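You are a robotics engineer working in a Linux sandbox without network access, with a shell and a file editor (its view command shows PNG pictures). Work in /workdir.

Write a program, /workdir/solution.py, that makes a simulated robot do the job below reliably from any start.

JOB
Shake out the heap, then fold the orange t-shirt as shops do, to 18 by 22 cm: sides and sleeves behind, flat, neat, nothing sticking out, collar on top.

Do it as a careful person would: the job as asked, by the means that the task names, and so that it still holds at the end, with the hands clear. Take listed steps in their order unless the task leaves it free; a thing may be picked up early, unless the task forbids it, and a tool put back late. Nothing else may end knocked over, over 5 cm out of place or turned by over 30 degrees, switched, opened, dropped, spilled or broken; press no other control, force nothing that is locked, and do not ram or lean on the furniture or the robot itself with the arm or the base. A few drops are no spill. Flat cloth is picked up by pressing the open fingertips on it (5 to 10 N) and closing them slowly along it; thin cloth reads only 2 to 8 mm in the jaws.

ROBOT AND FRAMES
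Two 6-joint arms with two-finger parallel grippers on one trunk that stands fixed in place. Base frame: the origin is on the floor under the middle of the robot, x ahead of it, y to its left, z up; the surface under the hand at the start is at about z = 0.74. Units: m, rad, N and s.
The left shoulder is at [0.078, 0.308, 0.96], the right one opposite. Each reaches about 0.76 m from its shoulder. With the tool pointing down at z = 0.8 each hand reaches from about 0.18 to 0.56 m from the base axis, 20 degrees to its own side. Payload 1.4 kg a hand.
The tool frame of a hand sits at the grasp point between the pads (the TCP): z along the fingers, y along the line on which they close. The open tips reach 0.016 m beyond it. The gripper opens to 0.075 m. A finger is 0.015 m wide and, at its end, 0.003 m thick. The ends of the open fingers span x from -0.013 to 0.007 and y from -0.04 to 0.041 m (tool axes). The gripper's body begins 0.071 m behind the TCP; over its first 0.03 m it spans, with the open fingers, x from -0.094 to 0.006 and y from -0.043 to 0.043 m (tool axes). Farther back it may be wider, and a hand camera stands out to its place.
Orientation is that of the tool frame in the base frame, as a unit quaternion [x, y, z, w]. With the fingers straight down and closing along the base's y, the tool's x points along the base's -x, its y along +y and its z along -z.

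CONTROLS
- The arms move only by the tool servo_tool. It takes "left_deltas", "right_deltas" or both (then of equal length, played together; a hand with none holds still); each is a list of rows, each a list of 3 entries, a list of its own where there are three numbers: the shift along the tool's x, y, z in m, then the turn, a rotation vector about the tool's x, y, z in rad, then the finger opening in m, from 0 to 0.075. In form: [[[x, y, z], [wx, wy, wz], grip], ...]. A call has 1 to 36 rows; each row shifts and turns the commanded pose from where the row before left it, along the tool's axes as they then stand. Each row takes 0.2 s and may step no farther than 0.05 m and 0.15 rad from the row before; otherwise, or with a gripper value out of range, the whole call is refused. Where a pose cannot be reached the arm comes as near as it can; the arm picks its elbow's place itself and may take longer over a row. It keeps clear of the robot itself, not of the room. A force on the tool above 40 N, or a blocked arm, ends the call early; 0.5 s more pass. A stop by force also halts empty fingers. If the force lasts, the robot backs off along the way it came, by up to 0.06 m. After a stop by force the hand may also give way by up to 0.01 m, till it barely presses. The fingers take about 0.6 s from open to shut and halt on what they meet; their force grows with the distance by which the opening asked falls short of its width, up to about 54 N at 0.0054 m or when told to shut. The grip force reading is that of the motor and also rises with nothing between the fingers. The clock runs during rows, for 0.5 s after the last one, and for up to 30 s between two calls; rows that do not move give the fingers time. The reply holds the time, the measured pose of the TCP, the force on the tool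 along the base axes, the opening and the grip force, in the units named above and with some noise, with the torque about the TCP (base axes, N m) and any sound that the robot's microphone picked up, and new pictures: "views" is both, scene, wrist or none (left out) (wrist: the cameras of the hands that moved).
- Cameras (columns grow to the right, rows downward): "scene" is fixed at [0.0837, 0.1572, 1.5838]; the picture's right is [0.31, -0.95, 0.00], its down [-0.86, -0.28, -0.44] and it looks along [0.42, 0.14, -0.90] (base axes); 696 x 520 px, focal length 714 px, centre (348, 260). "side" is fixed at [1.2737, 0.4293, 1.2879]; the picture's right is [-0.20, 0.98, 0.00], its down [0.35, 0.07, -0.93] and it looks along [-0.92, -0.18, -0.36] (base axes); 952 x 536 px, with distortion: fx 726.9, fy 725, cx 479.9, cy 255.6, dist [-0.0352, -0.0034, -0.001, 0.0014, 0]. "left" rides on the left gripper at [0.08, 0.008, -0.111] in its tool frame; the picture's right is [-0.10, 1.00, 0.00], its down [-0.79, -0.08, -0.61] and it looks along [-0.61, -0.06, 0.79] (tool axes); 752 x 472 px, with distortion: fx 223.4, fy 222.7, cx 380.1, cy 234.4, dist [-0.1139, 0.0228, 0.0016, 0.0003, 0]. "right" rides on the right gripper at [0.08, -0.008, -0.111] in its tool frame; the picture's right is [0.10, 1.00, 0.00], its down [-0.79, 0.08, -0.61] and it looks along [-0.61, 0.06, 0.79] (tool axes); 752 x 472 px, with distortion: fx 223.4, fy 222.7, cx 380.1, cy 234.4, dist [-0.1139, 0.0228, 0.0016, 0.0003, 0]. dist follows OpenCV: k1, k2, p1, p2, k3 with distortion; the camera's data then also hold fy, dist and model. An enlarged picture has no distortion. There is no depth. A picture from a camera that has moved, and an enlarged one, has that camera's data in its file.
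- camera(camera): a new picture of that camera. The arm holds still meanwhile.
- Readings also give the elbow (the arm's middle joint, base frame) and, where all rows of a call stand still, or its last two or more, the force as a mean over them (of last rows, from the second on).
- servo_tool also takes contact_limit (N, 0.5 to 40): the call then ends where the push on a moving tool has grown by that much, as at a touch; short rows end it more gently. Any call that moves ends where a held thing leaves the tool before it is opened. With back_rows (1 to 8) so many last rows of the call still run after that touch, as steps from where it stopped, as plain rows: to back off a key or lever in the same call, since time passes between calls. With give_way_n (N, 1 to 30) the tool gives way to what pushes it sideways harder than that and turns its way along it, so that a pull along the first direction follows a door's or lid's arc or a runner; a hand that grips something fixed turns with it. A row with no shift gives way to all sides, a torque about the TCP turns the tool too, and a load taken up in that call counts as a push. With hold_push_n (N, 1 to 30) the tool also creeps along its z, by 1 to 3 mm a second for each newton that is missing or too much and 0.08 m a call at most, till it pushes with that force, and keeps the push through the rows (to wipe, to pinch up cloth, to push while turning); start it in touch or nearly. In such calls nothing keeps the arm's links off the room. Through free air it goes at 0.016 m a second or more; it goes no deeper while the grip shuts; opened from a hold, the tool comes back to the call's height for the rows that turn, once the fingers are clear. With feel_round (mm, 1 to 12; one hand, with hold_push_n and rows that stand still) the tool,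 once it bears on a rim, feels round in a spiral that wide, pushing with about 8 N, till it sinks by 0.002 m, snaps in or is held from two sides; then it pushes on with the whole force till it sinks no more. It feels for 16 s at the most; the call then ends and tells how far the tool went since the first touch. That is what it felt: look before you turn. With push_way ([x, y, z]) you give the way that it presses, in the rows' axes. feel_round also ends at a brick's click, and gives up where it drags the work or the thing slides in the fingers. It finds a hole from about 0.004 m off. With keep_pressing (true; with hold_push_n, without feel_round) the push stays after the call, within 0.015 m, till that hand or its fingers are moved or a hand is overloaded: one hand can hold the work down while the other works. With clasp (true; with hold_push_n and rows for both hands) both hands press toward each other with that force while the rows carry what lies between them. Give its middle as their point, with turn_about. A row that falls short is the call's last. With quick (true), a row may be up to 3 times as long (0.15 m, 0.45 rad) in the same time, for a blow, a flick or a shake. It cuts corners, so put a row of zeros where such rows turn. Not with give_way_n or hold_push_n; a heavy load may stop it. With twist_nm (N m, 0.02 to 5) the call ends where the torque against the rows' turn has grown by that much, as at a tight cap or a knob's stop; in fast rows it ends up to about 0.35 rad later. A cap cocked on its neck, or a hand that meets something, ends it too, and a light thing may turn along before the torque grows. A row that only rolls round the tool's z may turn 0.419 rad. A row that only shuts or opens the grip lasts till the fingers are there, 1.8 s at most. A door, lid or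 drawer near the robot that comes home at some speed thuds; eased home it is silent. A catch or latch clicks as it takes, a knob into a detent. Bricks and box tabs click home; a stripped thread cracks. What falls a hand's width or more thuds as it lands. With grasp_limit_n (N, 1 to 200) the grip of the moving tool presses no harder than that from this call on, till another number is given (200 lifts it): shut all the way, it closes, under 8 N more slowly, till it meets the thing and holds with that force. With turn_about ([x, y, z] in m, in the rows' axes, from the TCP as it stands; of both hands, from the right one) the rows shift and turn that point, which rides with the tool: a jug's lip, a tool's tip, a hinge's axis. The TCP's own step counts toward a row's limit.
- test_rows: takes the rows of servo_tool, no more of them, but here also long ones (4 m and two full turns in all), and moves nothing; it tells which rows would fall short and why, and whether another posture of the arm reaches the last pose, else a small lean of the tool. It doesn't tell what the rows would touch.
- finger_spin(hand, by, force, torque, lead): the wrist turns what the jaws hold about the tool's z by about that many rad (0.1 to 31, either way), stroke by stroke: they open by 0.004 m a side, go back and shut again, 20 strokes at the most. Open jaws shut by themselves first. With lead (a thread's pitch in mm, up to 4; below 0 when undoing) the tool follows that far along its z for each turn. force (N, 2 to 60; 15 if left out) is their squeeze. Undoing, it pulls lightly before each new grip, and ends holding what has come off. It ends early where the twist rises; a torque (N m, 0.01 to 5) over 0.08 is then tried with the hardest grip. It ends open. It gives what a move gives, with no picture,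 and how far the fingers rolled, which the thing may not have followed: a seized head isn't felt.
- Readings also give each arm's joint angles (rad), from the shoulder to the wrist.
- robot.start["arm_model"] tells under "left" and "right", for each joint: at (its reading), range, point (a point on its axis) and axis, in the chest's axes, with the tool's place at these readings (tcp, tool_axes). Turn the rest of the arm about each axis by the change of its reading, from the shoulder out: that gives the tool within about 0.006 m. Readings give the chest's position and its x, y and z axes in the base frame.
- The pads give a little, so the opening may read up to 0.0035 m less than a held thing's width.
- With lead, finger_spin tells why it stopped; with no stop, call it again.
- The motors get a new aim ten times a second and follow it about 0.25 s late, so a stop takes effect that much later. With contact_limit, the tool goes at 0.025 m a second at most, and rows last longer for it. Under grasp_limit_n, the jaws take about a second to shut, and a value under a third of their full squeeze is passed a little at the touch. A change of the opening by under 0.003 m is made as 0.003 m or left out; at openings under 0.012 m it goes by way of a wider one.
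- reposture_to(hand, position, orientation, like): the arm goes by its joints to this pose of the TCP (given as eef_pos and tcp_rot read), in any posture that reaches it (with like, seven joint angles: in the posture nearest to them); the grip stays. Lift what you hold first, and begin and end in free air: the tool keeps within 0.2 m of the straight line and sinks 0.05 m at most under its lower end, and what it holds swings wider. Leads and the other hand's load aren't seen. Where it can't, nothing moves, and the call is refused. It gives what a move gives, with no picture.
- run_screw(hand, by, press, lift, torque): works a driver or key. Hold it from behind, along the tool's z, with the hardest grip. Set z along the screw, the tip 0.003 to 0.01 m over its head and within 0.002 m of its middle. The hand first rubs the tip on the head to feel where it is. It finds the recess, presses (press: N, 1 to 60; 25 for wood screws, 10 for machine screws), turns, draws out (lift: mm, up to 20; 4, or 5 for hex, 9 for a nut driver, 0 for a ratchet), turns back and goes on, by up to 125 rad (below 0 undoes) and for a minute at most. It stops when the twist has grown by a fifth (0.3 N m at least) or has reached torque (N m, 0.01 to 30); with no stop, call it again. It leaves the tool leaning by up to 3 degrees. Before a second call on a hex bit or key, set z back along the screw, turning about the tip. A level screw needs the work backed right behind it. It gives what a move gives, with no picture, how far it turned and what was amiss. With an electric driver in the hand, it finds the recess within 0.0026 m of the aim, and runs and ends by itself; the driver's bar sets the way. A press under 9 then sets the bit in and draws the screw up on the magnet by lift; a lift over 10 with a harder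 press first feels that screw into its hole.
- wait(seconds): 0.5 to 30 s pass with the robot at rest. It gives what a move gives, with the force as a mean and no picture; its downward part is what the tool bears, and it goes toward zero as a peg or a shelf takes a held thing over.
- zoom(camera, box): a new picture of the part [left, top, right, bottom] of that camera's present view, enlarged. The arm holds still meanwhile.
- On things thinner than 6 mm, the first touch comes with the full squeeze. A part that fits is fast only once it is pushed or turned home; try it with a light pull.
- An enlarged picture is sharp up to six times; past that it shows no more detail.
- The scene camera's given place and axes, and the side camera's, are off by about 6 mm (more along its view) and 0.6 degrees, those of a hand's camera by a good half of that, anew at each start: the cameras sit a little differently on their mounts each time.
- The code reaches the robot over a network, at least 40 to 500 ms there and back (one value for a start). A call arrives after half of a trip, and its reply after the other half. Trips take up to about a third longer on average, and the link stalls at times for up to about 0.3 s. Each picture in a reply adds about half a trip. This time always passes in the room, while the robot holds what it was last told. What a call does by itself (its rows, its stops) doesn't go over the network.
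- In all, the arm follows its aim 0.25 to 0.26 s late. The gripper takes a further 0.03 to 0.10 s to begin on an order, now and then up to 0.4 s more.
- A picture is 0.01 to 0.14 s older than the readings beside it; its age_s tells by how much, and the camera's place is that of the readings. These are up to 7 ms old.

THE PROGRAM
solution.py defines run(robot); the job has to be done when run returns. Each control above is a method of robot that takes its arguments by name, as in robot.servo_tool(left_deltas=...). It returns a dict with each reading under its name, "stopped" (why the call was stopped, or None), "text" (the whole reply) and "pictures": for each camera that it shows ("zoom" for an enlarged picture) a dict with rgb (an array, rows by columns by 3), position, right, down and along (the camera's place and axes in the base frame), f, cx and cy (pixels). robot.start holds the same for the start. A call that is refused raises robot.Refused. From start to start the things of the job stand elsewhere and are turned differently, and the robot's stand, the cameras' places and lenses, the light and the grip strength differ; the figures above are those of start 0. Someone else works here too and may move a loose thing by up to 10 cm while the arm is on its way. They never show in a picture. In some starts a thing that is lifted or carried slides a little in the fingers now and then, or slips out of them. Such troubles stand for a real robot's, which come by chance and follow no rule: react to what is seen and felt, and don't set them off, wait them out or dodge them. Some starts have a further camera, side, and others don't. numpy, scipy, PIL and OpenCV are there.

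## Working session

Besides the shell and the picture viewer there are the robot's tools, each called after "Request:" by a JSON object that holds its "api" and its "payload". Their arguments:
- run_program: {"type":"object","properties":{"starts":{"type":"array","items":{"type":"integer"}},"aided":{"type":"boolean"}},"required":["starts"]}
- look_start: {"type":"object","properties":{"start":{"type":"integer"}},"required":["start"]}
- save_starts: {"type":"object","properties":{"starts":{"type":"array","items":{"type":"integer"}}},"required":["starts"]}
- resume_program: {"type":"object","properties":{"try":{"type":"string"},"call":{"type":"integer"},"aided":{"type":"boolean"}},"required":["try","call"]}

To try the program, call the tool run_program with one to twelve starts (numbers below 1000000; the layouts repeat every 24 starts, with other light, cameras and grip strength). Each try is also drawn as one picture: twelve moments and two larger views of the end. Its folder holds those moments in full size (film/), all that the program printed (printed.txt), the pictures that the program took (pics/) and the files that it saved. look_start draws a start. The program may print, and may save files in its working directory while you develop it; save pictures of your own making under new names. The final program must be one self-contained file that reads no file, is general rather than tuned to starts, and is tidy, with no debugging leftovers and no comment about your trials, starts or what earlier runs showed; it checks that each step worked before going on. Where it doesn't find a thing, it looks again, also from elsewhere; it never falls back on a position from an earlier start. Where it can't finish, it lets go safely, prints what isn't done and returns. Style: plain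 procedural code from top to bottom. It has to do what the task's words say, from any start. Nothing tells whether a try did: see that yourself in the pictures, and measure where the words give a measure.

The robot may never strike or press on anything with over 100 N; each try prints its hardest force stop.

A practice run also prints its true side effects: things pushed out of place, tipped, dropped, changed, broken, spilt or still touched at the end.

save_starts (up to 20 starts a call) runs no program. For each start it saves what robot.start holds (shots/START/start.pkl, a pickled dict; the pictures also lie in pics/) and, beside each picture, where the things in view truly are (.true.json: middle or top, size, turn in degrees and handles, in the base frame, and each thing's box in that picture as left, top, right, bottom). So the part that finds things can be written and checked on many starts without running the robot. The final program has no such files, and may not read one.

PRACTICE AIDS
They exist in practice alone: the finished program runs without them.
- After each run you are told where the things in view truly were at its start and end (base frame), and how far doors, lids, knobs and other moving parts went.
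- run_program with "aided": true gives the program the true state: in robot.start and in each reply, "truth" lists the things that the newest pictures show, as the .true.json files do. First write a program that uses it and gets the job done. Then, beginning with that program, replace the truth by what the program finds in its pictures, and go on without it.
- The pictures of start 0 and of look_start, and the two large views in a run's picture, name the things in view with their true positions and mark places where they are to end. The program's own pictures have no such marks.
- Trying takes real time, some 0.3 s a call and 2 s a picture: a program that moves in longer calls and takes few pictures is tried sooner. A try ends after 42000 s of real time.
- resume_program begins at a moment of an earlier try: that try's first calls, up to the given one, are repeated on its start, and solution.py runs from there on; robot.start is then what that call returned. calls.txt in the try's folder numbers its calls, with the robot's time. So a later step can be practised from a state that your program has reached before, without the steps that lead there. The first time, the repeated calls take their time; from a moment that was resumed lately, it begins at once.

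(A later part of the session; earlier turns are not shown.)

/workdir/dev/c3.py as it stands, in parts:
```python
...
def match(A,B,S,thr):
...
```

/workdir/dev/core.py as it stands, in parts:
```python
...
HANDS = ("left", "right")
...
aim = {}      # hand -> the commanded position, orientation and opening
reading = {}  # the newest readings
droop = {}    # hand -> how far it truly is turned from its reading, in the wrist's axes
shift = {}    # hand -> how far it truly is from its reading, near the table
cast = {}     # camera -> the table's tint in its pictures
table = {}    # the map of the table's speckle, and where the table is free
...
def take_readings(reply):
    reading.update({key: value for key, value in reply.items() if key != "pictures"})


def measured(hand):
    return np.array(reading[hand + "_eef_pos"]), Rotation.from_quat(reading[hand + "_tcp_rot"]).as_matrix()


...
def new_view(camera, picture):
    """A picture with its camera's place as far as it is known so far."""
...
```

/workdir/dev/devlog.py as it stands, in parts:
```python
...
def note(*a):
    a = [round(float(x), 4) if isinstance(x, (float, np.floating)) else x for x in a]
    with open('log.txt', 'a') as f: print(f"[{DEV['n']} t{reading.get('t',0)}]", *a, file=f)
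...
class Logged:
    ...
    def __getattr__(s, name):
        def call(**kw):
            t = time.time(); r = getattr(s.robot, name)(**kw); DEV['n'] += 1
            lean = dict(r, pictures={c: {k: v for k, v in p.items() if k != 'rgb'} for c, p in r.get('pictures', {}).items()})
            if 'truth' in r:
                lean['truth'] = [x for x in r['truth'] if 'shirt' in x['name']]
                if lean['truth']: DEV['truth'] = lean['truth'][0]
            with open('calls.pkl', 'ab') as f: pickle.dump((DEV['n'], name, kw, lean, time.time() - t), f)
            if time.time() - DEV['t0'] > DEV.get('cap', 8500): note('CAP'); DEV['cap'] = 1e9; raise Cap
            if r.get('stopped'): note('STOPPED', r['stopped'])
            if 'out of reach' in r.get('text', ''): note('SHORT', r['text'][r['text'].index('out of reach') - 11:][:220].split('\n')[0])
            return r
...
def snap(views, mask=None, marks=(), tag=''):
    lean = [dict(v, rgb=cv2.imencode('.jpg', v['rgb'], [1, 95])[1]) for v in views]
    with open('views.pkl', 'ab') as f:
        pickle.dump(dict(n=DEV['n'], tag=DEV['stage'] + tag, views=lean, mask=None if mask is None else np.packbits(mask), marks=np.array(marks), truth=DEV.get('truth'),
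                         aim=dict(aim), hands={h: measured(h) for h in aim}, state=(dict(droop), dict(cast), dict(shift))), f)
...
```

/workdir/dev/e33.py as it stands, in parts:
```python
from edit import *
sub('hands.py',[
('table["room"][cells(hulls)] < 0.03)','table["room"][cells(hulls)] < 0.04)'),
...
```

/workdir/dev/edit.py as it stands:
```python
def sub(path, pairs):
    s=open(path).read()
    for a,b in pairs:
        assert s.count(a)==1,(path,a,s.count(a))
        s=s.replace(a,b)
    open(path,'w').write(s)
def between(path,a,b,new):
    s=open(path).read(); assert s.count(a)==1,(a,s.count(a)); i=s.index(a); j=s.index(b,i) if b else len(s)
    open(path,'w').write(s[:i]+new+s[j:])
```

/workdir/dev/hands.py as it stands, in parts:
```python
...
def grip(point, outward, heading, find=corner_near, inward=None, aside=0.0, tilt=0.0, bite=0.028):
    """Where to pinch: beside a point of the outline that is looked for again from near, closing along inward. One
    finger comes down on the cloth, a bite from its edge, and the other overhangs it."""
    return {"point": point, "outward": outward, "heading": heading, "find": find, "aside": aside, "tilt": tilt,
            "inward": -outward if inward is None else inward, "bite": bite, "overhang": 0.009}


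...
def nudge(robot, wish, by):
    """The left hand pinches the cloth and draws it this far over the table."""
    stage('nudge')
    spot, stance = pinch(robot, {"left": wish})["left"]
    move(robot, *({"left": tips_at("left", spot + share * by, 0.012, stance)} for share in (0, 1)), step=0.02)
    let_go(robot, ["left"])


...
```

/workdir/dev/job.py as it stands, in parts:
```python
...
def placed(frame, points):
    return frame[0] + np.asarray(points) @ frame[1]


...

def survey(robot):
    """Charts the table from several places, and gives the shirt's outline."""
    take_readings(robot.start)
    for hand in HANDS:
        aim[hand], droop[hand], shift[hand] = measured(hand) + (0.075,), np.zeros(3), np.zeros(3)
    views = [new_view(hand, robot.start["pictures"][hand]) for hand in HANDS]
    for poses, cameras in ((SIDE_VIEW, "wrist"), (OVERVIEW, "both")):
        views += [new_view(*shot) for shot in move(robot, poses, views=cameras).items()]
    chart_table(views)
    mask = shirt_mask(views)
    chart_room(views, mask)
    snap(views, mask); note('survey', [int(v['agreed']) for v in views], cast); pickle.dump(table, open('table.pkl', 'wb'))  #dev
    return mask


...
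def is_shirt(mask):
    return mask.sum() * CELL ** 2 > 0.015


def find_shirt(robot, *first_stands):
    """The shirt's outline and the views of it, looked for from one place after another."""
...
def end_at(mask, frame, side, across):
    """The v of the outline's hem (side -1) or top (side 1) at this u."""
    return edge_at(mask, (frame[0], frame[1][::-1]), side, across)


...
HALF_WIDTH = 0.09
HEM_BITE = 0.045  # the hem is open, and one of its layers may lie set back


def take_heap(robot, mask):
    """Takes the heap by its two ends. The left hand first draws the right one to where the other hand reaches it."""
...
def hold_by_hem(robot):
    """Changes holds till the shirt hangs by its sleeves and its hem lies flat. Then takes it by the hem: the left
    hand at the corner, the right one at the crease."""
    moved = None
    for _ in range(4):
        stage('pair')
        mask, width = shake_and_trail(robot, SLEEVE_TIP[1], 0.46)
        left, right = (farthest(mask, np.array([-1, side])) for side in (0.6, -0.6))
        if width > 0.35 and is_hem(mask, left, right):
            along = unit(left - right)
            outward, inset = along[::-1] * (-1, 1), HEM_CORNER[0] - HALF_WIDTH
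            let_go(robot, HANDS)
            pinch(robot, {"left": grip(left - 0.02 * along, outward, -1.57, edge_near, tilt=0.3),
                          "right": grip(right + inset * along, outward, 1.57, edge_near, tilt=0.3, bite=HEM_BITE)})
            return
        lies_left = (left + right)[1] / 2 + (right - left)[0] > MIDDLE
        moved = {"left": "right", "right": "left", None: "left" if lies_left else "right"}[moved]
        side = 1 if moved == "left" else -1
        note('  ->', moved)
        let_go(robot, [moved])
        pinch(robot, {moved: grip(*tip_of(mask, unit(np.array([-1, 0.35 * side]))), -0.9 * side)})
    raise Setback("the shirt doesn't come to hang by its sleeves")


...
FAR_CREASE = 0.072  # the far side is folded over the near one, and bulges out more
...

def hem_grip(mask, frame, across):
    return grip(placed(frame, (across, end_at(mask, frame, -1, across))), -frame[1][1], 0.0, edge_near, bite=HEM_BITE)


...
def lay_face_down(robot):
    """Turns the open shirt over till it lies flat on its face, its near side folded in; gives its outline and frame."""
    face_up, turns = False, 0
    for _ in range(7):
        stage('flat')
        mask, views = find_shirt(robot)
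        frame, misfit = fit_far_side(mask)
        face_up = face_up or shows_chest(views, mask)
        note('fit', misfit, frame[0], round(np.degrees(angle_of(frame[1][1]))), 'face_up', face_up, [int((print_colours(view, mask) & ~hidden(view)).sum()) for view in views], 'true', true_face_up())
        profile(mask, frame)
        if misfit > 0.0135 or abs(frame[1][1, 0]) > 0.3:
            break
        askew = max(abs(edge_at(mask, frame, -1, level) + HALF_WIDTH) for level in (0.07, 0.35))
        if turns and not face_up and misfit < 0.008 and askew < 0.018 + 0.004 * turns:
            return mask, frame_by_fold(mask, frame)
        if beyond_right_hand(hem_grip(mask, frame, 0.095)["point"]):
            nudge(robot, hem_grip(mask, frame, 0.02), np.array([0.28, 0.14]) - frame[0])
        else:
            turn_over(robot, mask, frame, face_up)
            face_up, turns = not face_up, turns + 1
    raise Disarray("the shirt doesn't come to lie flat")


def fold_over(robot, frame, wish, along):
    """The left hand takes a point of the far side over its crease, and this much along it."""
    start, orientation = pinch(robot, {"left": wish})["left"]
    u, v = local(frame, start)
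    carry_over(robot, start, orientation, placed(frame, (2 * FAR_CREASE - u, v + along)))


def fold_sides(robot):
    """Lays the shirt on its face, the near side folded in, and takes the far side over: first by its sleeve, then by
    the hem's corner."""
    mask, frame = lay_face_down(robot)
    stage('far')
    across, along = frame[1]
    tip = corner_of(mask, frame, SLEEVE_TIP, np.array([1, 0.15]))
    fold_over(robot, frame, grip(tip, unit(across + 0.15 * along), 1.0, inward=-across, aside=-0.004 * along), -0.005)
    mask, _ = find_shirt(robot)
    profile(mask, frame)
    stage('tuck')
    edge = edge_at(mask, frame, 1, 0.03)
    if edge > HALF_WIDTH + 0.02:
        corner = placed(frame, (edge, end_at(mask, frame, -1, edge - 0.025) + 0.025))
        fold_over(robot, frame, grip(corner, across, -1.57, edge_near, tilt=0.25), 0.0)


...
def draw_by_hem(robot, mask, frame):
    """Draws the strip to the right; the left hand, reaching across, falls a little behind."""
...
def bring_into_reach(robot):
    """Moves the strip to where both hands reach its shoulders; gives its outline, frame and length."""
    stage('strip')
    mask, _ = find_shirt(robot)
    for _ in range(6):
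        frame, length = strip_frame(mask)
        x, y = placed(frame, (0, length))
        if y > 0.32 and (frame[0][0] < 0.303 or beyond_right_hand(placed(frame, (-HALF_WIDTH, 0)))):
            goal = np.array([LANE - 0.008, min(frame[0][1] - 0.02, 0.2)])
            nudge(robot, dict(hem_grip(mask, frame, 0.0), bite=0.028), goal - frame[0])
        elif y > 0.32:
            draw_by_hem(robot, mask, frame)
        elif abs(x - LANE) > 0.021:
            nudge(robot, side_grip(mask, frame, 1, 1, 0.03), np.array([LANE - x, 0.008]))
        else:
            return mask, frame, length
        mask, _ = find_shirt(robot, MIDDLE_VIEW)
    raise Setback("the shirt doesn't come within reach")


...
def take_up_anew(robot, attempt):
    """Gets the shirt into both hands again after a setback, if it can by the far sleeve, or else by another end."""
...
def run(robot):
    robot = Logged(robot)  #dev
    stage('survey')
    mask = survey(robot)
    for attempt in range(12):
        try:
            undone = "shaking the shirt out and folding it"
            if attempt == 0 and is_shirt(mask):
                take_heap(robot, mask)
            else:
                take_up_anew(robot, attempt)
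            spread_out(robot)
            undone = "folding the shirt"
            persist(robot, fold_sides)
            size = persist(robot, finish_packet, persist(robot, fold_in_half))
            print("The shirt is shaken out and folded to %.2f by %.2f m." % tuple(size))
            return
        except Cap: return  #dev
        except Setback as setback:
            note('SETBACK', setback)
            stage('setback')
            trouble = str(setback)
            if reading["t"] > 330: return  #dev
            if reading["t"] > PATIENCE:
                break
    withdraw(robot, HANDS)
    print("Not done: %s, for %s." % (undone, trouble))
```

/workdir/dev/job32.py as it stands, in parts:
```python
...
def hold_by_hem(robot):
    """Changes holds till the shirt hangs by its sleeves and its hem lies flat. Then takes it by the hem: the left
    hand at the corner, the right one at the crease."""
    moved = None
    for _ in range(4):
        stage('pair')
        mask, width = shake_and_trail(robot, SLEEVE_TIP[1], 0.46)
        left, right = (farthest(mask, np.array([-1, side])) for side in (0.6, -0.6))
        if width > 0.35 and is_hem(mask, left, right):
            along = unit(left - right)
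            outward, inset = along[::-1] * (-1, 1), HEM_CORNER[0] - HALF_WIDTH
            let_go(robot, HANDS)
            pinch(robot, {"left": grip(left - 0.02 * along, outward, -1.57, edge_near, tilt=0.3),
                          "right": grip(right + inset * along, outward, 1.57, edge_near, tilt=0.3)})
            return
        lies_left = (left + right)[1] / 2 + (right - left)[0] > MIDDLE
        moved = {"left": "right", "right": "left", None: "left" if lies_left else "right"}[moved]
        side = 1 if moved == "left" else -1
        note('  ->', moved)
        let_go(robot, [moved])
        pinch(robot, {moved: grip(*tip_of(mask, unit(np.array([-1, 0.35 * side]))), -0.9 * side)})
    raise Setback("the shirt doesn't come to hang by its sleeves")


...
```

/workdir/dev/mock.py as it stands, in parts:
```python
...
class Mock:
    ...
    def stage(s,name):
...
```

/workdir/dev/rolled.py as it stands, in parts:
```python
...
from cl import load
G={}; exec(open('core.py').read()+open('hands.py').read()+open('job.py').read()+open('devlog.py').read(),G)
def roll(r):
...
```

```bash
cd /workdir/dev; for f in core hands job; do cp $f.py ${f}33.py; done
cat > e34.py <<'E'
from edit import *
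sub('job.py',[
('''HEM_BITE = 0.045  # the hem is open, and one of its layers may lie set back
''',''),
('''1.57, edge_near, tilt=0.3, bite=HEM_BITE)})''','''1.57, edge_near, tilt=0.3)})'''),
('''def hem_grip(mask, frame, across):
    return grip(placed(frame, (across, end_at(mask, frame, -1, across))), -frame[1][1], 0.0, edge_near, bite=HEM_BITE)
''','''def hem_grip(mask, frame, across, bite=0.036):
    """A grip of the hem at this u. The hem is open, and one of its layers may lie set back, so the bite is long."""
    return grip(placed(frame, (across, end_at(mask, frame, -1, across))), -frame[1][1], 0.0, edge_near, bite=bite)
'''),
('abs(frame[1][1, 0]) > 0.3:','abs(frame[1][1, 0]) > 0.42:'),
('placed(frame, (2 * FAR_CREASE - u, v + along))','placed(frame, (min(2 * FAR_CREASE - u, u - 0.022), v + along))'),
('if edge > HALF_WIDTH + 0.02:','if edge > HALF_WIDTH + 0.013:'),
('''            nudge(robot, dict(hem_grip(mask, frame, 0.0), bite=0.028), goal - frame[0])
        elif y > 0.32:
            draw_by_hem(robot, mask, frame)
''','''            nudge(robot, hem_grip(mask, frame, 0.0, 0.028), goal - frame[0])
            mask, _ = find_shirt(robot)
            continue
        if y > 0.32:
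            draw_by_hem(robot, mask, frame)
'''),
('''def survey(robot):
    """Charts the table from several places, and gives the shirt's outline."""
    take_readings(robot.start)
    for hand in HANDS:
        aim[hand], droop[hand], shift[hand] = measured(hand) + (0.075,), np.zeros(3), np.zeros(3)
    views = [new_view(hand, robot.start["pictures"][hand]) for hand in HANDS]
''','''def begin(robot):
    """Takes in how the robot stands, and gives the hands' first views."""
    cast.clear()
    table.clear()
    take_readings(robot.start)
    for hand in HANDS:
        aim[hand], droop[hand], shift[hand] = measured(hand) + (0.075,), np.zeros(3), np.zeros(3)
    return [new_view(hand, robot.start["pictures"][hand]) for hand in HANDS]


def survey(robot, views):
    """Charts the table from these views and from further places, and gives the shirt's outline."""
'''),
('''    snap(views, mask); note('survey', [int(v['agreed']) for v in views], cast); pickle.dump(table, open('table.pkl', 'wb'))  #dev
    return mask
''','''    snap(views, mask); note('survey', [int(v['agreed']) for v in views], cast); pickle.dump(table, open('table.pkl', 'wb'))  #dev
    return mask if is_shirt(mask) else find_shirt(robot)[0]
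'''),
('''    stage('survey')
    mask = survey(robot)
''','''    stage('survey')
    first_views = begin(robot)
'''),
('''            if attempt == 0 and is_shirt(mask):
                take_heap(robot, mask)
            else:
                take_up_anew(robot, attempt)
''','''            if "room" in table:
                take_up_anew(robot, attempt)
            else:
                take_heap(robot, survey(robot, first_views))
'''),
('''            if reading["t"] > 330: return  #dev
''',''),
])
sub('devlog.py',[("DEV.get('cap', 8500)","DEV.get('cap', 13000)")])
E
python e34.py
cat > build.py <<'E'
"""Builds the tidy program from the development files."""
import re,sys
src=''.join(open(f).read() for f in ('core.py','hands.py','job.py'))
out=[]
for line in src.split('\n'):
    if line.rstrip().endswith('#dev') or re.match(r'\s*(note|snap|stage|profile)\(',line): continue
    out.append(re.sub(r'; note\(.*$','',line))
open(sys.argv[1],'w').write('\n'.join(out))
E
python build.py final.py; python -m pyflakes final.py 2>&1 | head; awk 'length>120' final.py; wc -l final.py; grep -nE "note|snap|stage|profile|DEV|pickle|truth" final.py; cat mock.py
```

```text
python3.13: No module named pyflakes
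1243 final.py
415:    """Aligns the first views with each other and notes where the table is."""
import sys,os,pickle,shutil,numpy as np,cv2,time
from scipy.spatial.transform import Rotation as Rot
sys.path.insert(0,'/workdir/dev'); import lib0
S=pickle.load(open('/workdir/shots/0/start.pkl','rb'))
rng=np.random.default_rng(0)
tex=cv2.GaussianBlur(rng.normal(size=(1500,1800)).astype(np.float32),(0,0),2.5); tex/=tex.std()
GROUND=np.clip(np.array([125,155,140])*(1+0.03*tex[...,None]),0,255).astype(np.uint8)
def gp(p): return np.round((np.array(p)[...,::-1]+[0.6,0.3])*1000).astype(np.int32)
XB,YB,YE=map(float,os.environ.get('BASIN','0.49,0.15,0.8').split(','))
cv2.fillPoly(GROUND,[gp([[XB,YB],[XB+.24,YB],[XB+.24,YB-.31],[XB,YB-.31]])],(240,240,240))
GROUND[:400]=60; GROUND[:,int((YE+0.6)*1000):]=60
half=np.array([[0.15,0],[0.15,0.275],[0.18,0.25],[0.24,0.322],[0.053,0.44],[0.0,0.425]])
OUT=np.vstack([half,half[-2::-1]*[-1,1]])
class Mock:
    class Refused(Exception): pass
    def __init__(s,G):
        s.G=G; s.pose={h:[np.array(S[h+'_eef_pos']),Rot.from_quat(S[h+'_tcp_rot']).as_matrix(),0.075] for h in ('left','right')}; s.t=0; s.rays={}; s.sides=0; s.poses=[]
        s.frame=None; s.stage('survey'); s.start=s.reply(['left','right','scene'])
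    def show(s,poly): s.im=GROUND.copy(); cv2.fillPoly(s.im,[gp(poly)],(220,120,70))
    def stage(s,name):
        s.name=name; s.later=None; G=s.G
        if name=='survey': s.show([[.3,.52],[.42,.47],[.47,.38],[.44,.31],[.32,.34]])
        if name=='ends': s.show([[.3,.52],[.42,.47],[.45,.36],[.38,.2],[.34,.13],[.31,.2],[.28,.35]])
        if name=='tail2': s.show([[.33,.34],[.4,.2],[.31,-.0],[.26,.2]] if s.pose['left'][0][2]>1.2 else [[.33,.28],[.4,.1],[.31,-.1],[.26,.1]])
        if name=='pair': s.show([[.26,.28],[.43,.28],[.43,-.02],[.26,-.02]])
        if name=='hem':
            s.show(G['placed'](G['frame_at']((0.72,0.11),np.pi),np.clip(OUT,[-1,.25],[1,1])))
        near=np.clip(OUT,[-.09,0],[1,1]); near[7]=[-.09,.417]; near[8]=[-.09,.3]
        strip=np.array([[.09,0],[.09,.417],[.053,.44],[0,.425],[-.053,.44],[-.09,.417],[-.09,0]])
        if name=='long': s.turns=0
        if name=='turn': s.turns+=1
        if name=='flat':
            s.frame=G['lay_place'](0.32,(0.08,0)) if s.turns<1 else G['lay_place'](0.31,(0.08,0)) if s.turns<2 else G['lay_place'](0.33,(-0.08,0))
            if os.environ.get('FAR') and s.turns==0 and not hasattr(s,'far'): s.far=1; s.frame=G['frame_at']((0.32,0.24),np.pi/2)
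            s.show(G['placed'](s.frame,near))
            if s.turns==1: cv2.fillPoly(s.im,[gp(G['placed'](s.frame,[[-.03,.2],[.03,.2],[.03,.23],[-.03,.23]]))],(230,210,70))
        if name=='far': s.later=strip.copy(); s.later[0]=[.155,0]; s.later=np.insert(s.later,1,[[.155,.1],[.09,.26]],0)
        if name=='tuck': s.later=strip
        if name=='drag': s.frame=G['frame_at']((0.328,-0.135),np.pi/2+float(os.environ.get('SKEW',0))); s.later=strip
        if name=='nudge' and s.frame[0][1]<0: s.frame=G['frame_at']((0.328,-0.135),np.pi/2); s.later=strip
        if name=='strip' and s.later is None: s.show(G['placed'](s.frame,strip))
        if name=='half': s.later=np.minimum(strip,[1,.2])
        if name=='end':
            s.later=None; s.show(G['placed'](s.frame,np.minimum(strip,[1,.22]))); cv2.fillPoly(s.im,[gp(G['placed'](s.frame,[[-.05,.1],[-.01,.1],[-.01,.14],[-.05,.14]]))],(230,210,70))
    def pic(s,c):
        d=dict(S['pictures'][c]); H,W=d['rgb'].shape[:2]; A=np.array([d[k] for k in ('right','down','along')]).T; C=np.array(d['position'])
        if c!='scene':
            R0=Rot.from_quat(S[c+'_tcp_rot']).as_matrix(); T=s.pose[c][1]@R0.T; A=T@A; C=s.pose[c][0]+T@(C-S[c+'_eef_pos'])
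        if c not in s.rays:
            uv=np.stack(np.meshgrid(np.arange(W),np.arange(H)),-1).reshape(-1,1,2)+0.5
            K=np.array([[d['f'],0,d['cx']],[0,d.get('fy',d['f']),d['cy']],[0,0,1]])
            xy=cv2.undistortPointsIter(uv,K,np.array(d.get('dist',np.zeros(5)),float),None,None,(1,30,0)).reshape(H,W,2); s.rays[c]=np.dstack([xy,np.ones((H,W))])
        v=s.rays[c]@A.T; k=(0.74-C[2])/np.minimum(v[...,2],-1e-3); g=C[:2]+v[...,:2]*k[...,None]
        d['rgb']=cv2.remap(s.im,((g[...,::-1]+[0.6,0.3])*1000).astype(np.float32),None,cv2.INTER_LINEAR)
        d['position']=C; d['right'],d['down'],d['along']=A.T; return d
    def reply(s,cams):
        if len(cams)>1 and s.pose['left'][2]==0 and s.pose['left'][0][2]>0.95 and getattr(s,'later',None) is not None: s.show(s.G['placed'](s.frame,s.later))
        r={'t':round(s.t,1),'stopped':None,'text':'','pictures':{c:s.pic(c) for c in cams}}
        for h,(p,R,g) in s.pose.items():
            r.update({h+'_eef_pos':list(p),h+'_tcp_rot':Rot.from_matrix(R).as_quat(),h+'_width':0 if getattr(s,'empty',None)==h else max(g,0.004),h+'_finger_force':50.,h+'_elbow':[0.1,0.3 if h=='left' else -0.3,1.2],h+'_ft_force':[0,0,0]})
        l,rr=np.array(r['left_eef_pos']),np.array(r['right_eef_pos']); d=l-rr; L=np.linalg.norm(d); taut={'long':0.41,'pair':0.47,'hem':0.225,'turn':0.405}.get(s.name,9)
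        if L>taut and l[2]>1: r['left_eef_pos']=l-d/L*min(L-taut,0.02)
        c=np.zeros((5,3))
        if s.name=='pair': c[:4]=[[.26,.21,.74],[.26,-.09,.74],rr,l]
        r['truth']=[dict(name='shirt',own_corners=c[:4].tolist(),neck=c[4].tolist(),lies_open=0.9,top_z=0.75)]
        return r
    def servo_tool(s,views='none',quick=False,**kw):
        hands=[h for h in s.pose if h+'_deltas' in kw]; assert len({len(kw[h+'_deltas']) for h in hands})==1
        rows=kw[hands[0]+'_deltas']; assert 1<=len(rows)<=36
        for k in range(len(rows)):
            for h in hands:
                d,w,g=kw[h+'_deltas'][k]
                assert np.linalg.norm(d)<=0.05*(1+2*quick) and np.linalg.norm(w)<=0.15*(1+2*quick) and 0<=g<=0.075,(d,w,g)
                p,R,_=s.pose[h]; s.pose[h]=[p+R@d,R@Rot.from_rotvec(w).as_matrix(),g]
                m,q=lib0.ik(h,*s.pose[h][:2]); hull=s.pose[h][0]+s.G['HULL']@s.pose[h][1].T
                if m<0: print('UNREACHABLE',s.name,round(s.t,1),h,s.pose[h][0],round(m,2),q)
                if np.all(hull<[0.15,0.45,0.87],1).any() or hull[:,2].min()<0.745: print('HULL',s.name,round(s.t,1),h,s.pose[h][0],hull[:,2].min())
            H=[s.pose[h][0]+np.vstack([s.G['HULL'],[0,0,0]])@s.pose[h][1].T for h in s.pose]; gap=np.linalg.norm(H[0][:,None]-H[1],axis=2).min()
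            if gap<(0.015 if s.name in ('drag','half','end','unroll') else 0.045): print('CLOSE',s.name,round(s.t,1),round(gap,3))
        s.poses.append((s.name,{h:list(p) for h,p in s.pose.items()}))
        s.t+=0.2*len(rows)+0.7
        if os.environ.get('SLIP','').startswith(s.name+':') and quick and len(rows)>6 and s.pose['left'][0][2]>1 and not hasattr(s,'slipped'): s.slipped=s.empty=os.environ['SLIP'].split(':')[1]
        if getattr(s,'empty',None) and s.pose[s.empty][2]>0: s.empty=None
        return s.reply({'none':[],'wrist':hands,'both':hands+['scene'],'scene':['scene']}[views])
    def test_rows(s,**kw): return {'text':'every row is in reach'}
    def zoom(s,camera,box): return {'pictures':{'zoom':s.pic('scene')}}
    def camera(s,camera): return {'pictures':{camera:s.pic(camera)}}
    def wait(s,seconds): s.t+=seconds; return s.reply([])
if __name__=='__main__':
  for n in sys.argv[1:]:
    d=f'/tmp/000_start{n}'; shutil.rmtree(d,ignore_errors=True); os.makedirs(d); os.chdir(d)
    G={}; exec(compile(open('/workdir/solution.py').read(),'/workdir/solution.py','exec'),G); m=Mock(G); G['DEV']['mock']=m; G['run'](m); print(n,'time',m.t); os.system('grep SETBACK log.txt')
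    pickle.dump(m.poses,open('poses.pkl','wb'))
```

```bash
cd /workdir/dev; cat core.py hands.py job.py devlog.py > ../solution.py; (python mock.py 1 & FAR=1 BASIN=0.44,0.25,0.8 python mock.py 2 & SLIP=turn:left python mock.py 3 & wait) 2>&1 | tail -30
```

```text
The shirt is shaken out and folded to 0.17 by 0.21 m.
1 time 180.79999999999995
The shirt is shaken out and folded to 0.17 by 0.21 m.
2 time 192.99999999999997
[45 t89.3] SETBACK the left hand holds no cloth
The shirt is shaken out and folded to 0.17 by 0.21 m.
3 time 265.3
```

Request:
{"api": "run_program", "payload": {"starts": [160,161,162,163,164,165,166,167,168,169,170,171], "aided": true}}

```text
start 160: the program ran to its end; ended at 206 s after 90 calls; force stops 0; side effects: none; picture: runs/034_start160/film.png
truly, at the start (base frame, m): orange t-shirt middle [0.473, 0.269, 0.772], its own corners (two of the hem, then the upper outer ends) [[0.394, 0.265, 0.741], [0.466, 0.274, 0.741], [0.522, 0.171, 0.741], [0.418, 0.346, 0.741]], the middle of its top edge [0.557, 0.247, 0.745], 21% lying open; red mailer left inner wall middle [0.39, -0.258, 0.741], turned to 0.0 degrees (shut 90.0, open 0.0); red mailer left wall top middle [0.39, -0.293, 0.741], turned to 0.0 degrees (shut 90.0, open 0.0); red mailer left front ear middle [0.305, -0.341, 0.741], turned to -0.0 degrees (shut 90.0, open 0.0); red mailer left outer wall middle [0.39, -0.329, 0.741], turned to -0.0 degrees (shut 90.0, open 0.0)
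truly, at the end (base frame, m): orange t-shirt middle [0.32, -0.012, 0.753], its own corners (two of the hem, then the upper outer ends) [[0.343, -0.116, 0.752], [0.271, -0.109, 0.746], [0.367, -0.028, 0.756], [0.256, -0.03, 0.751]], the middle of its top edge [0.334, -0.122, 0.748], 26% lying open; red mailer left inner wall middle [0.39, -0.258, 0.741], turned to 0.0 degrees (shut 90.0, open 0.0); red mailer left wall top middle [0.39, -0.293, 0.741], turned to 0.0 degrees (shut 90.0, open 0.0); red mailer left outer wall middle [0.39, -0.329, 0.741], turned to -0.0 degrees (shut 90.0, open 0.0); red mailer left front ear middle [0.305, -0.341, 0.741], turned to -0.0 degrees (shut 90.0, open 0.0); red mailer left back ear middle [0.475, -0.341, 0.741], turned to 0.0 degrees (shut 90.0, open 0.0)
truly, parts that move: red mailer left inner wall turns from 90 (shut) to 0 (open) degrees: 0 at the start, 0 to 0 on the way, 0 at the end; red mailer left wall top turns from 90 (shut) to 0 (open) degrees: 0 at the start, 0 to 0 on the way, 0 at the end; red mailer left front ear turns from 90 (shut) to 0 (open) degrees: -0 at the start, -0 to -0 on the way, -0 at the end; red mailer left outer wall turns from 90 (shut) to 0 (open) degrees: -0 at the start, -0 to -0 on the way, -0 at the end; red mailer left back ear turns from 90 (shut) to 0 (open) degrees: 0 at the start, 0 to 0 on the way, 0 at the end; red mailer front wall turns from 90 (shut) to 0 (open) degrees: 0 at the start, 0 to 0 on the way, 0 at the end; red mailer left lid wing turns from 90 (shut) to 0 (open) degrees: 0 at the start, 0 to 0 on the way, 0 at the end; red mailer back wall turns from 90 (shut) to 0 (open) degrees: -0 at the start, -0 to -0 on the way, -0 at the end
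The shirt is shaken out and folded to 0.18 by 0.22 m.

start 161: the program ran to its end; ended at 212 s after 87 calls; force stops 0; side effects: none; picture: runs/034_start161/film.png
truly, at the start (base frame, m): orange t-shirt middle [0.373, 0.319, 0.772], its own corners (two of the hem, then the upper outer ends) [[0.294, 0.315, 0.741], [0.366, 0.324, 0.741], [0.422, 0.221, 0.741], [0.318, 0.396, 0.741]], the middle of its top edge [0.457, 0.297, 0.745], 21% lying open; red mailer left back ear middle [0.375, -0.291, 0.741], turned to 0.0 degrees (shut 90.0, open 0.0); red mailer left lid wing middle [0.461, -0.299, 0.741], turned to 0.0 degrees (shut 90.0, open 0.0); red mailer back wall middle [0.377, -0.4, 0.741], turned to -0.0 degrees (shut 90.0, open 0.0); red mailer left outer wall middle [0.29, -0.279, 0.741], turned to -0.0 degrees (shut 90.0, open 0.0); red mailer lid middle [0.461, -0.4, 0.741], turned to -0.0 degrees (shut 90.0, open 0.0); red mailer left wall top middle [0.29, -0.243, 0.741], turned to 0.0 degrees (shut 90.0, open 0.0); red mailer left inner wall middle [0.29, -0.208, 0.741], turned to 0.0 degrees (shut 90.0, open 0.0); red mailer middle [0.29, -0.4, 0.741], turned -90.0 degrees; red mailer tuck flap middle [0.543, -0.4, 0.741], turned to -0.0 degrees (shut 90.0, open 0.0); red mailer left front ear middle [0.205, -0.291, 0.741], turned to -0.0 degrees (shut 90.0, open 0.0); red mailer right back ear middle [0.375, -0.509, 0.741], turned to 0.0 degrees (shut 90.0, open 0.0); red mailer right lid wing middle [0.461, -0.501, 0.741], turned to 0.0 degrees (shut 90.0, open 0.0); red mailer front wall middle [0.204, -0.4, 0.741], turned to 0.0 degrees (shut 90.0, open 0.0); red mailer right outer wall middle [0.29, -0.521,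 0.741], turned to -0.0 degrees (shut 90.0, open 0.0); leaflet middle [0.679, -0.43, 0.873], turned -90.0 degrees
truly, at the end (base frame, m): orange t-shirt middle [0.32, -0.018, 0.752], its own corners (two of the hem, then the upper outer ends) [[0.379, -0.136, 0.752], [0.281, -0.102, 0.746], [0.375, -0.058, 0.753], [0.271, -0.014, 0.749]], the middle of its top edge [0.324, -0.131, 0.751], 27% lying open; red mailer left inner wall middle [0.29, -0.208, 0.741], turned to 0.0 degrees (shut 90.0, open 0.0); red mailer left wall top middle [0.29, -0.243, 0.741], turned to 0.0 degrees (shut 90.0, open 0.0); red mailer left outer wall middle [0.29, -0.279, 0.741], turned to -0.0 degrees (shut 90.0, open 0.0); red mailer left back ear middle [0.375, -0.291, 0.741], turned to 0.0 degrees (shut 90.0, open 0.0); enamel basin middle [0.618, -0.012, 0.78], turned -84.0 degrees; red mailer left front ear middle [0.205, -0.291, 0.741], turned to -0.0 degrees (shut 90.0, open 0.0); red mailer left lid wing middle [0.461, -0.299, 0.741], turned to 0.0 degrees (shut 90.0, open 0.0)
truly, parts that move: red mailer left back ear turns from 90 (shut) to 0 (open) degrees: 0 at the start, 0 to 0 on the way, 0 at the end; red mailer left lid wing turns from 90 (shut) to 0 (open) degrees: 0 at the start, 0 to 0 on the way, 0 at the end; red mailer back wall turns from 90 (shut) to 0 (open) degrees: -0 at the start, -0 to -0 on the way, -0 at the end; red mailer left outer wall turns from 90 (shut) to 0 (open) degrees: -0 at the start, -0 to -0 on the way, -0 at the end; red mailer lid turns from 90 (shut) to 0 (open) degrees: -0 at the start, -0 to -0 on the way, -0 at the end; red mailer left wall top turns from 90 (shut) to 0 (open) degrees: 0 at the start, 0 to 0 on the way, 0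 at the end; red mailer left inner wall turns from 90 (shut) to 0 (open) degrees: 0 at the start, 0 to 0 on the way, 0 at the end; red mailer tuck flap turns from 90 (shut) to 0 (open) degrees: -0 at the start, -0 to -0 on the way, -0 at the end
The shirt is shaken out and folded to 0.19 by 0.22 m.

start 162: the program ran to its end; ended at 208 s after 89 calls; force stops 0; side effects: none; picture: runs/034_start162/film.png
truly, at the start (base frame, m): orange t-shirt middle [0.373, 0.319, 0.772], its own corners (two of the hem, then the upper outer ends) [[0.294, 0.315, 0.741], [0.366, 0.324, 0.741], [0.422, 0.221, 0.741], [0.318, 0.396, 0.741]], the middle of its top edge [0.457, 0.297, 0.745], 21% lying open; red mailer left inner wall middle [0.29, -0.208, 0.741], turned to 0.0 degrees (shut 90.0, open 0.0); red mailer left wall top middle [0.29, -0.243, 0.741], turned to 0.0 degrees (shut 90.0, open 0.0); red mailer left outer wall middle [0.29, -0.279, 0.741], turned to -0.0 degrees (shut 90.0, open 0.0); red mailer left front ear middle [0.205, -0.291, 0.741], turned to -0.0 degrees (shut 90.0, open 0.0); red mailer left back ear middle [0.375, -0.291, 0.741], turned to 0.0 degrees (shut 90.0, open 0.0); enamel basin middle [0.631, 0.022, 0.78], turned -88.0 degrees; red mailer left lid wing middle [0.461, -0.299, 0.741], turned to 0.0 degrees (shut 90.0, open 0.0)
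truly, at the end (base frame, m): orange t-shirt middle [0.325, -0.027, 0.752], its own corners (two of the hem, then the upper outer ends) [[0.369, -0.145, 0.748], [0.285, -0.102, 0.746], [0.386, -0.041, 0.763], [0.265, -0.035, 0.749]], the middle of its top edge [0.326, -0.122, 0.75], 26% lying open; red mailer left inner wall middle [0.29, -0.208, 0.741], turned to 0.0 degrees (shut 90.0, open 0.0); red mailer left wall top middle [0.29, -0.243, 0.741], turned to 0.0 degrees (shut 90.0, open 0.0); red mailer left outer wall middle [0.29, -0.279, 0.741], turned to -0.0 degrees (shut 90.0, open 0.0); red mailer left back ear middle [0.375, -0.291, 0.741], turned to 0.0 degrees (shut 90.0, open 0.0); enamel basin middle [0.631, 0.022, 0.78], turned -88.0 degrees; red mailer left front ear middle [0.205, -0.291, 0.741], turned to -0.0 degrees (shut 90.0, open 0.0); red mailer left lid wing middle [0.461, -0.299, 0.741], turned to 0.0 degrees (shut 90.0, open 0.0)
truly, parts that move: red mailer left inner wall turns from 90 (shut) to 0 (open) degrees: 0 at the start, 0 to 0 on the way, 0 at the end; red mailer left wall top turns from 90 (shut) to 0 (open) degrees: 0 at the start, 0 to 0 on the way, 0 at the end; red mailer left outer wall turns from 90 (shut) to 0 (open) degrees: -0 at the start, -0 to -0 on the way, -0 at the end; red mailer left front ear turns from 90 (shut) to 0 (open) degrees: -0 at the start, -0 to -0 on the way, -0 at the end; red mailer left back ear turns from 90 (shut) to 0 (open) degrees: 0 at the start, 0 to 0 on the way, 0 at the end; red mailer left lid wing turns from 90 (shut) to 0 (open) degrees: 0 at the start, 0 to 0 on the way, 0 at the end; red mailer back wall turns from 90 (shut) to 0 (open) degrees: -0 at the start, -0 to -0 on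 the way, -0 at the end; red mailer front wall turns from 90 (shut) to 0 (open) degrees: 0 at the start, 0 to 0 on the way, 0 at the end
The shirt is shaken out and folded to 0.18 by 0.22 m.

start 163: the program ran to its end; ended at 220 s after 88 calls; force stops 0; side effects: none; picture: runs/034_start163/film.png
truly, at the start (base frame, m): orange t-shirt middle [0.373, 0.319, 0.772], its own corners (two of the hem, then the upper outer ends) [[0.294, 0.315, 0.741], [0.366, 0.324, 0.741], [0.422, 0.221, 0.741], [0.318, 0.396, 0.741]], the middle of its top edge [0.457, 0.297, 0.745], 21% lying open; red mailer left back ear middle [0.375, -0.291, 0.741], turned to 0.0 degrees (shut 90.0, open 0.0); red mailer left lid wing middle [0.461, -0.299, 0.741], turned to 0.0 degrees (shut 90.0, open 0.0); red mailer back wall middle [0.377, -0.4, 0.741], turned to -0.0 degrees (shut 90.0, open 0.0); red mailer left outer wall middle [0.29, -0.279, 0.741], turned to -0.0 degrees (shut 90.0, open 0.0); red mailer left wall top middle [0.29, -0.243, 0.741], turned to 0.0 degrees (shut 90.0, open 0.0); red mailer lid middle [0.461, -0.4, 0.741], turned to -0.0 degrees (shut 90.0, open 0.0); red mailer left inner wall middle [0.29, -0.208, 0.741], turned to 0.0 degrees (shut 90.0, open 0.0); red mailer middle [0.29, -0.4, 0.741], turned -90.0 degrees; red mailer tuck flap middle [0.543, -0.4, 0.741], turned to -0.0 degrees (shut 90.0, open 0.0); red mailer left front ear middle [0.205, -0.291, 0.741], turned to -0.0 degrees (shut 90.0, open 0.0); red mailer right back ear middle [0.375, -0.509, 0.741], turned to 0.0 degrees (shut 90.0, open 0.0); red mailer right lid wing middle [0.461, -0.501, 0.741], turned to 0.0 degrees (shut 90.0, open 0.0); red mailer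 front wall middle [0.204, -0.4, 0.741], turned to 0.0 degrees (shut 90.0, open 0.0); red mailer right outer wall middle [0.29, -0.521, 0.741], turned to -0.0 degrees (shut 90.0, open 0.0); red mailer right wall top middle [0.29, -0.557, 0.741], turned to 0.0 degrees (shut 90.0, open 0.0)
truly, at the end (base frame, m): orange t-shirt middle [0.328, -0.018, 0.752], its own corners (two of the hem, then the upper outer ends) [[0.39, -0.134, 0.759], [0.286, -0.111, 0.745], [0.389, -0.041, 0.761], [0.345, -0.015, 0.745]], the middle of its top edge [0.327, -0.116, 0.746], 26% lying open; red mailer left inner wall middle [0.29, -0.208, 0.741], turned to 0.0 degrees (shut 90.0, open 0.0); red mailer left wall top middle [0.29, -0.243, 0.741], turned to 0.0 degrees (shut 90.0, open 0.0); enamel basin middle [0.594, -0.006, 0.78], turned -78.0 degrees; red mailer left outer wall middle [0.29, -0.279, 0.741], turned to -0.0 degrees (shut 90.0, open 0.0); red mailer left back ear middle [0.375, -0.291, 0.741], turned to 0.0 degrees (shut 90.0, open 0.0); red mailer left front ear middle [0.205, -0.291, 0.741], turned to -0.0 degrees (shut 90.0, open 0.0); red mailer left lid wing middle [0.461, -0.299, 0.741], turned to 0.0 degrees (shut 90.0, open 0.0)
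truly, parts that move: red mailer left back ear turns from 90 (shut) to 0 (open) degrees: 0 at the start, 0 to 0 on the way, 0 at the end; red mailer left lid wing turns from 90 (shut) to 0 (open) degrees: 0 at the start, 0 to 0 on the way, 0 at the end; red mailer back wall turns from 90 (shut) to 0 (open) degrees: -0 at the start, -0 to -0 on the way, -0 at the end; red mailer left outer wall turns from 90 (shut) to 0 (open) degrees: -0 at the start, -0 to -0 on the way, -0 at the end; red mailer left wall top turns from 90 (shut) to 0 (open) degrees: 0 at the start, 0 to 0 on the way, 0 at the end; red mailer lid turns from 90 (shut) to 0 (open) degrees: -0 at the start, -0 to -0 on the way, -0 at the end; red mailer left inner wall turns from 90 (shut) to 0 (open) degrees: 0 at the start, 0 to 0 on the way, 0 at the end; red mailer tuck flap turns from 90 (shut) to 0 (open) degrees: -0 at the start, -0 to -0 on the way, -0 at the end
The shirt is shaken out and folded to 0.19 by 0.22 m.

start 164: the program ran to its end; ended at 244 s after 107 calls; force stops 0; side effects: none; picture: runs/034_start164/film.png
truly, at the start (base frame, m): orange t-shirt middle [0.367, 0.251, 0.772], its own corners (two of the hem, then the upper outer ends) [[0.446, 0.255, 0.741], [0.374, 0.246, 0.741], [0.318, 0.349, 0.741], [0.422, 0.174, 0.741]], the middle of its top edge [0.283, 0.273, 0.745], 20% lying open; red mailer left back ear middle [0.375, -0.341, 0.741], turned to 0.0 degrees (shut 90.0, open 0.0); red mailer left lid wing middle [0.461, -0.349, 0.741], turned to 0.0 degrees (shut 90.0, open 0.0); red mailer left wall top middle [0.29, -0.293, 0.741], turned to 0.0 degrees (shut 90.0, open 0.0); red mailer left outer wall middle [0.29, -0.329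, 0.741], turned to -0.0 degrees (shut 90.0, open 0.0); red mailer left inner wall middle [0.29, -0.258, 0.741], turned to 0.0 degrees (shut 90.0, open 0.0); red mailer back wall middle [0.377, -0.45, 0.741], turned to -0.0 degrees (shut 90.0, open 0.0); red mailer lid middle [0.461, -0.45, 0.741], turned to -0.0 degrees (shut 90.0, open 0.0); red mailer middle [0.29, -0.45, 0.741], turned -90.0 degrees; red mailer left front ear middle [0.205, -0.341, 0.741], turned to -0.0 degrees (shut 90.0, open 0.0); red mailer tuck flap middle [0.543, -0.45, 0.741], turned to -0.0 degrees (shut 90.0, open 0.0); red mailer front wall middle [0.204, -0.45, 0.741], turned to 0.0 degrees (shut 90.0, open 0.0); red mailer right lid wing middle [0.461, -0.551, 0.741], turned to 0.0 degrees (shut 90.0, open 0.0); red mailer right back ear middle [0.375, -0.559, 0.741], turned to 0.0 degrees (shut 90.0, open 0.0); red mailer right outer wall middle [0.29, -0.571, 0.741], turned to -0.0 degrees (shut 90.0, open 0.0); leaflet middle [0.679, -0.48, 0.873], turned -90.0 degrees
truly, at the end (base frame, m): orange t-shirt middle [0.321, -0.023, 0.752], its own corners (two of the hem, then the upper outer ends) [[0.37, -0.139, 0.756], [0.285, -0.109, 0.745], [0.375, -0.032, 0.756], [0.277, -0.024, 0.749]], the middle of its top edge [0.313, -0.122, 0.746], 26% lying open; red mailer left inner wall middle [0.29, -0.258, 0.741], turned to 0.0 degrees (shut 90.0, open 0.0); red mailer left wall top middle [0.29, -0.293, 0.741], turned to 0.0 degrees (shut 90.0, open 0.0); enamel basin middle [0.616, -0.065, 0.78], turned -86.0 degrees; red mailer left outer wall middle [0.29, -0.329, 0.741], turned to -0.0 degrees (shut 90.0, open 0.0); red mailer left back ear middle [0.375, -0.341, 0.741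], turned to 0.0 degrees (shut 90.0, open 0.0); red mailer left front ear middle [0.205, -0.341, 0.741], turned to -0.0 degrees (shut 90.0, open 0.0); red mailer left lid wing middle [0.461, -0.349, 0.741], turned to 0.0 degrees (shut 90.0, open 0.0)
truly, parts that move: red mailer left back ear turns from 90 (shut) to 0 (open) degrees: 0 at the start, 0 to 0 on the way, 0 at the end; red mailer left lid wing turns from 90 (shut) to 0 (open) degrees: 0 at the start, 0 to 0 on the way, 0 at the end; red mailer left wall top turns from 90 (shut) to 0 (open) degrees: 0 at the start, 0 to 0 on the way, 0 at the end; red mailer left outer wall turns from 90 (shut) to 0 (open) degrees: -0 at the start, -0 to -0 on the way, -0 at the end; red mailer left inner wall turns from 90 (shut) to 0 (open) degrees: 0 at the start, 0 to 0 on the way, 0 at the end; red mailer back wall turns from 90 (shut) to 0 (open) degrees: -0 at the start, -0 to -0 on the way, -0 at the end; red mailer lid turns from 90 (shut) to 0 (open) degrees: -0 at the start, -0 to -0 on the way, -0 at the end; red mailer left front ear turns from 90 (shut) to 0 (open) degrees: -0 at the start, -0 to -0 on the way, -0 at the end
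The shirt is shaken out and folded to 0.19 by 0.22 m.

start 165: the program ran to its end; ended at 255 s after 102 calls; force stops 0; side effects: none; picture: runs/034_start165/film.png
truly, at the start (base frame, m): orange t-shirt middle [0.417, 0.251, 0.772], its own corners (two of the hem, then the upper outer ends) [[0.496, 0.255, 0.741], [0.424, 0.246, 0.741], [0.368, 0.349, 0.741], [0.472, 0.174, 0.741]], the middle of its top edge [0.333, 0.273, 0.745], 20% lying open; red mailer left inner wall middle [0.34, -0.258, 0.741], turned to 0.0 degrees (shut 90.0, open 0.0); red mailer left wall top middle [0.34, -0.293, 0.741], turned to 0.0 degrees (shut 90.0, open 0.0); red mailer left outer wall middle [0.34, -0.329, 0.741], turned to -0.0 degrees (shut 90.0, open 0.0); red mailer left front ear middle [0.255, -0.341, 0.741], turned to -0.0 degrees (shut 90.0, open 0.0)
truly, at the end (base frame, m): orange t-shirt middle [0.327, -0.029, 0.753], its own corners (two of the hem, then the upper outer ends) [[0.377, -0.129, 0.75], [0.287, -0.11, 0.746], [0.389, -0.034, 0.757], [0.312, -0.027, 0.755]], the middle of its top edge [0.316, -0.139, 0.745], 25% lying open; red mailer left inner wall middle [0.34, -0.258, 0.741], turned to 0.0 degrees (shut 90.0, open 0.0); red mailer left wall top middle [0.34, -0.293, 0.741], turned to 0.0 degrees (shut 90.0, open 0.0); red mailer left outer wall middle [0.34, -0.329, 0.741], turned to -0.0 degrees (shut 90.0, open 0.0); red mailer left front ear middle [0.255, -0.341, 0.741], turned to -0.0 degrees (shut 90.0, open 0.0); red mailer left back ear middle [0.425, -0.341, 0.741], turned to 0.0 degrees (shut 90.0, open 0.0); enamel basin middle [0.69, -0.09, 0.78], turned -90.0 degrees; red mailer left lid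 wing middle [0.511, -0.349, 0.741], turned to 0.0 degrees (shut 90.0, open 0.0)
truly, parts that move: red mailer left inner wall turns from 90 (shut) to 0 (open) degrees: 0 at the start, 0 to 0 on the way, 0 at the end; red mailer left wall top turns from 90 (shut) to 0 (open) degrees: 0 at the start, 0 to 0 on the way, 0 at the end; red mailer left outer wall turns from 90 (shut) to 0 (open) degrees: -0 at the start, -0 to -0 on the way, -0 at the end; red mailer left front ear turns from 90 (shut) to 0 (open) degrees: -0 at the start, -0 to -0 on the way, -0 at the end; red mailer left back ear turns from 90 (shut) to 0 (open) degrees: 0 at the start, 0 to 0 on the way, 0 at the end; red mailer left lid wing turns from 90 (shut) to 0 (open) degrees: 0 at the start, 0 to 0 on the way, 0 at the end; red mailer front wall turns from 90 (shut) to 0 (open) degrees: 0 at the start, 0 to 0 on the way, 0 at the end; red mailer back wall turns from 90 (shut) to 0 (open) degrees: -0 at the start, -0 to -0 on the way, -0 at the end
The shirt is shaken out and folded to 0.18 by 0.23 m.

start 166: the program ran to its end; ended at 217 s after 85 calls; force stops 0; side effects: none; picture: runs/034_start166/film.png
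truly, at the start (base frame, m): orange t-shirt middle [0.373, 0.269, 0.772], its own corners (two of the hem, then the upper outer ends) [[0.294, 0.265, 0.741], [0.366, 0.274, 0.741], [0.422, 0.171, 0.741], [0.318, 0.346, 0.741]], the middle of its top edge [0.457, 0.247, 0.745], 21% lying open; red mailer left back ear middle [0.375, -0.341, 0.741], turned to 0.0 degrees (shut 90.0, open 0.0); red mailer left lid wing middle [0.461, -0.349, 0.741], turned to 0.0 degrees (shut 90.0, open 0.0); red mailer left wall top middle [0.29, -0.293, 0.741], turned to 0.0 degrees (shut 90.0, open 0.0); red mailer left outer wall middle [0.29, -0.329, 0.741], turned to -0.0 degrees (shut 90.0, open 0.0); red mailer left inner wall middle [0.29, -0.258, 0.741], turned to 0.0 degrees (shut 90.0, open 0.0); red mailer back wall middle [0.377, -0.45, 0.741], turned to -0.0 degrees (shut 90.0, open 0.0); red mailer lid middle [0.461, -0.45, 0.741], turned to -0.0 degrees (shut 90.0, open 0.0); red mailer middle [0.29, -0.45, 0.741], turned -90.0 degrees; red mailer left front ear middle [0.205, -0.341, 0.741], turned to -0.0 degrees (shut 90.0, open 0.0); red mailer tuck flap middle [0.543, -0.45, 0.741], turned to -0.0 degrees (shut 90.0, open 0.0); red mailer front wall middle [0.204, -0.45, 0.741], turned to 0.0 degrees (shut 90.0, open 0.0); red mailer right lid wing middle [0.461, -0.551, 0.741], turned to 0.0 degrees (shut 90.0, open 0.0); red mailer right back ear middle [0.375, -0.559, 0.741], turned to 0.0 degrees (shut 90.0, open 0.0); red mailer right outer wall middle [0.29, -0.571, 0.741], turned to -0.0 degrees (shut 90.0, open 0.0); leaflet middle [0.679, -0.48, 0.873], turned -90.0 degrees
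truly, at the end (base frame, m): orange t-shirt middle [0.327, -0.027, 0.753], its own corners (two of the hem, then the upper outer ends) [[0.386, -0.142, 0.751], [0.272, -0.111, 0.745], [0.381, -0.052, 0.757], [0.268, -0.03, 0.749]], the middle of its top edge [0.345, -0.135, 0.745], 25% lying open; red mailer left inner wall middle [0.29, -0.258, 0.741], turned to 0.0 degrees (shut 90.0, open 0.0); enamel basin middle [0.602, -0.046, 0.78], turned -76.0 degrees; red mailer left wall top middle [0.29, -0.293, 0.741], turned to 0.0 degrees (shut 90.0, open 0.0); red mailer left outer wall middle [0.29, -0.329, 0.741], turned to -0.0 degrees (shut 90.0, open 0.0); red mailer left back ear middle [0.375, -0.341, 0.741], turned to 0.0 degrees (shut 90.0, open 0.0); red mailer left front ear middle [0.205, -0.341, 0.741], turned to -0.0 degrees (shut 90.0, open 0.0); red mailer left lid wing middle [0.461, -0.349, 0.741], turned to 0.0 degrees (shut 90.0, open 0.0)
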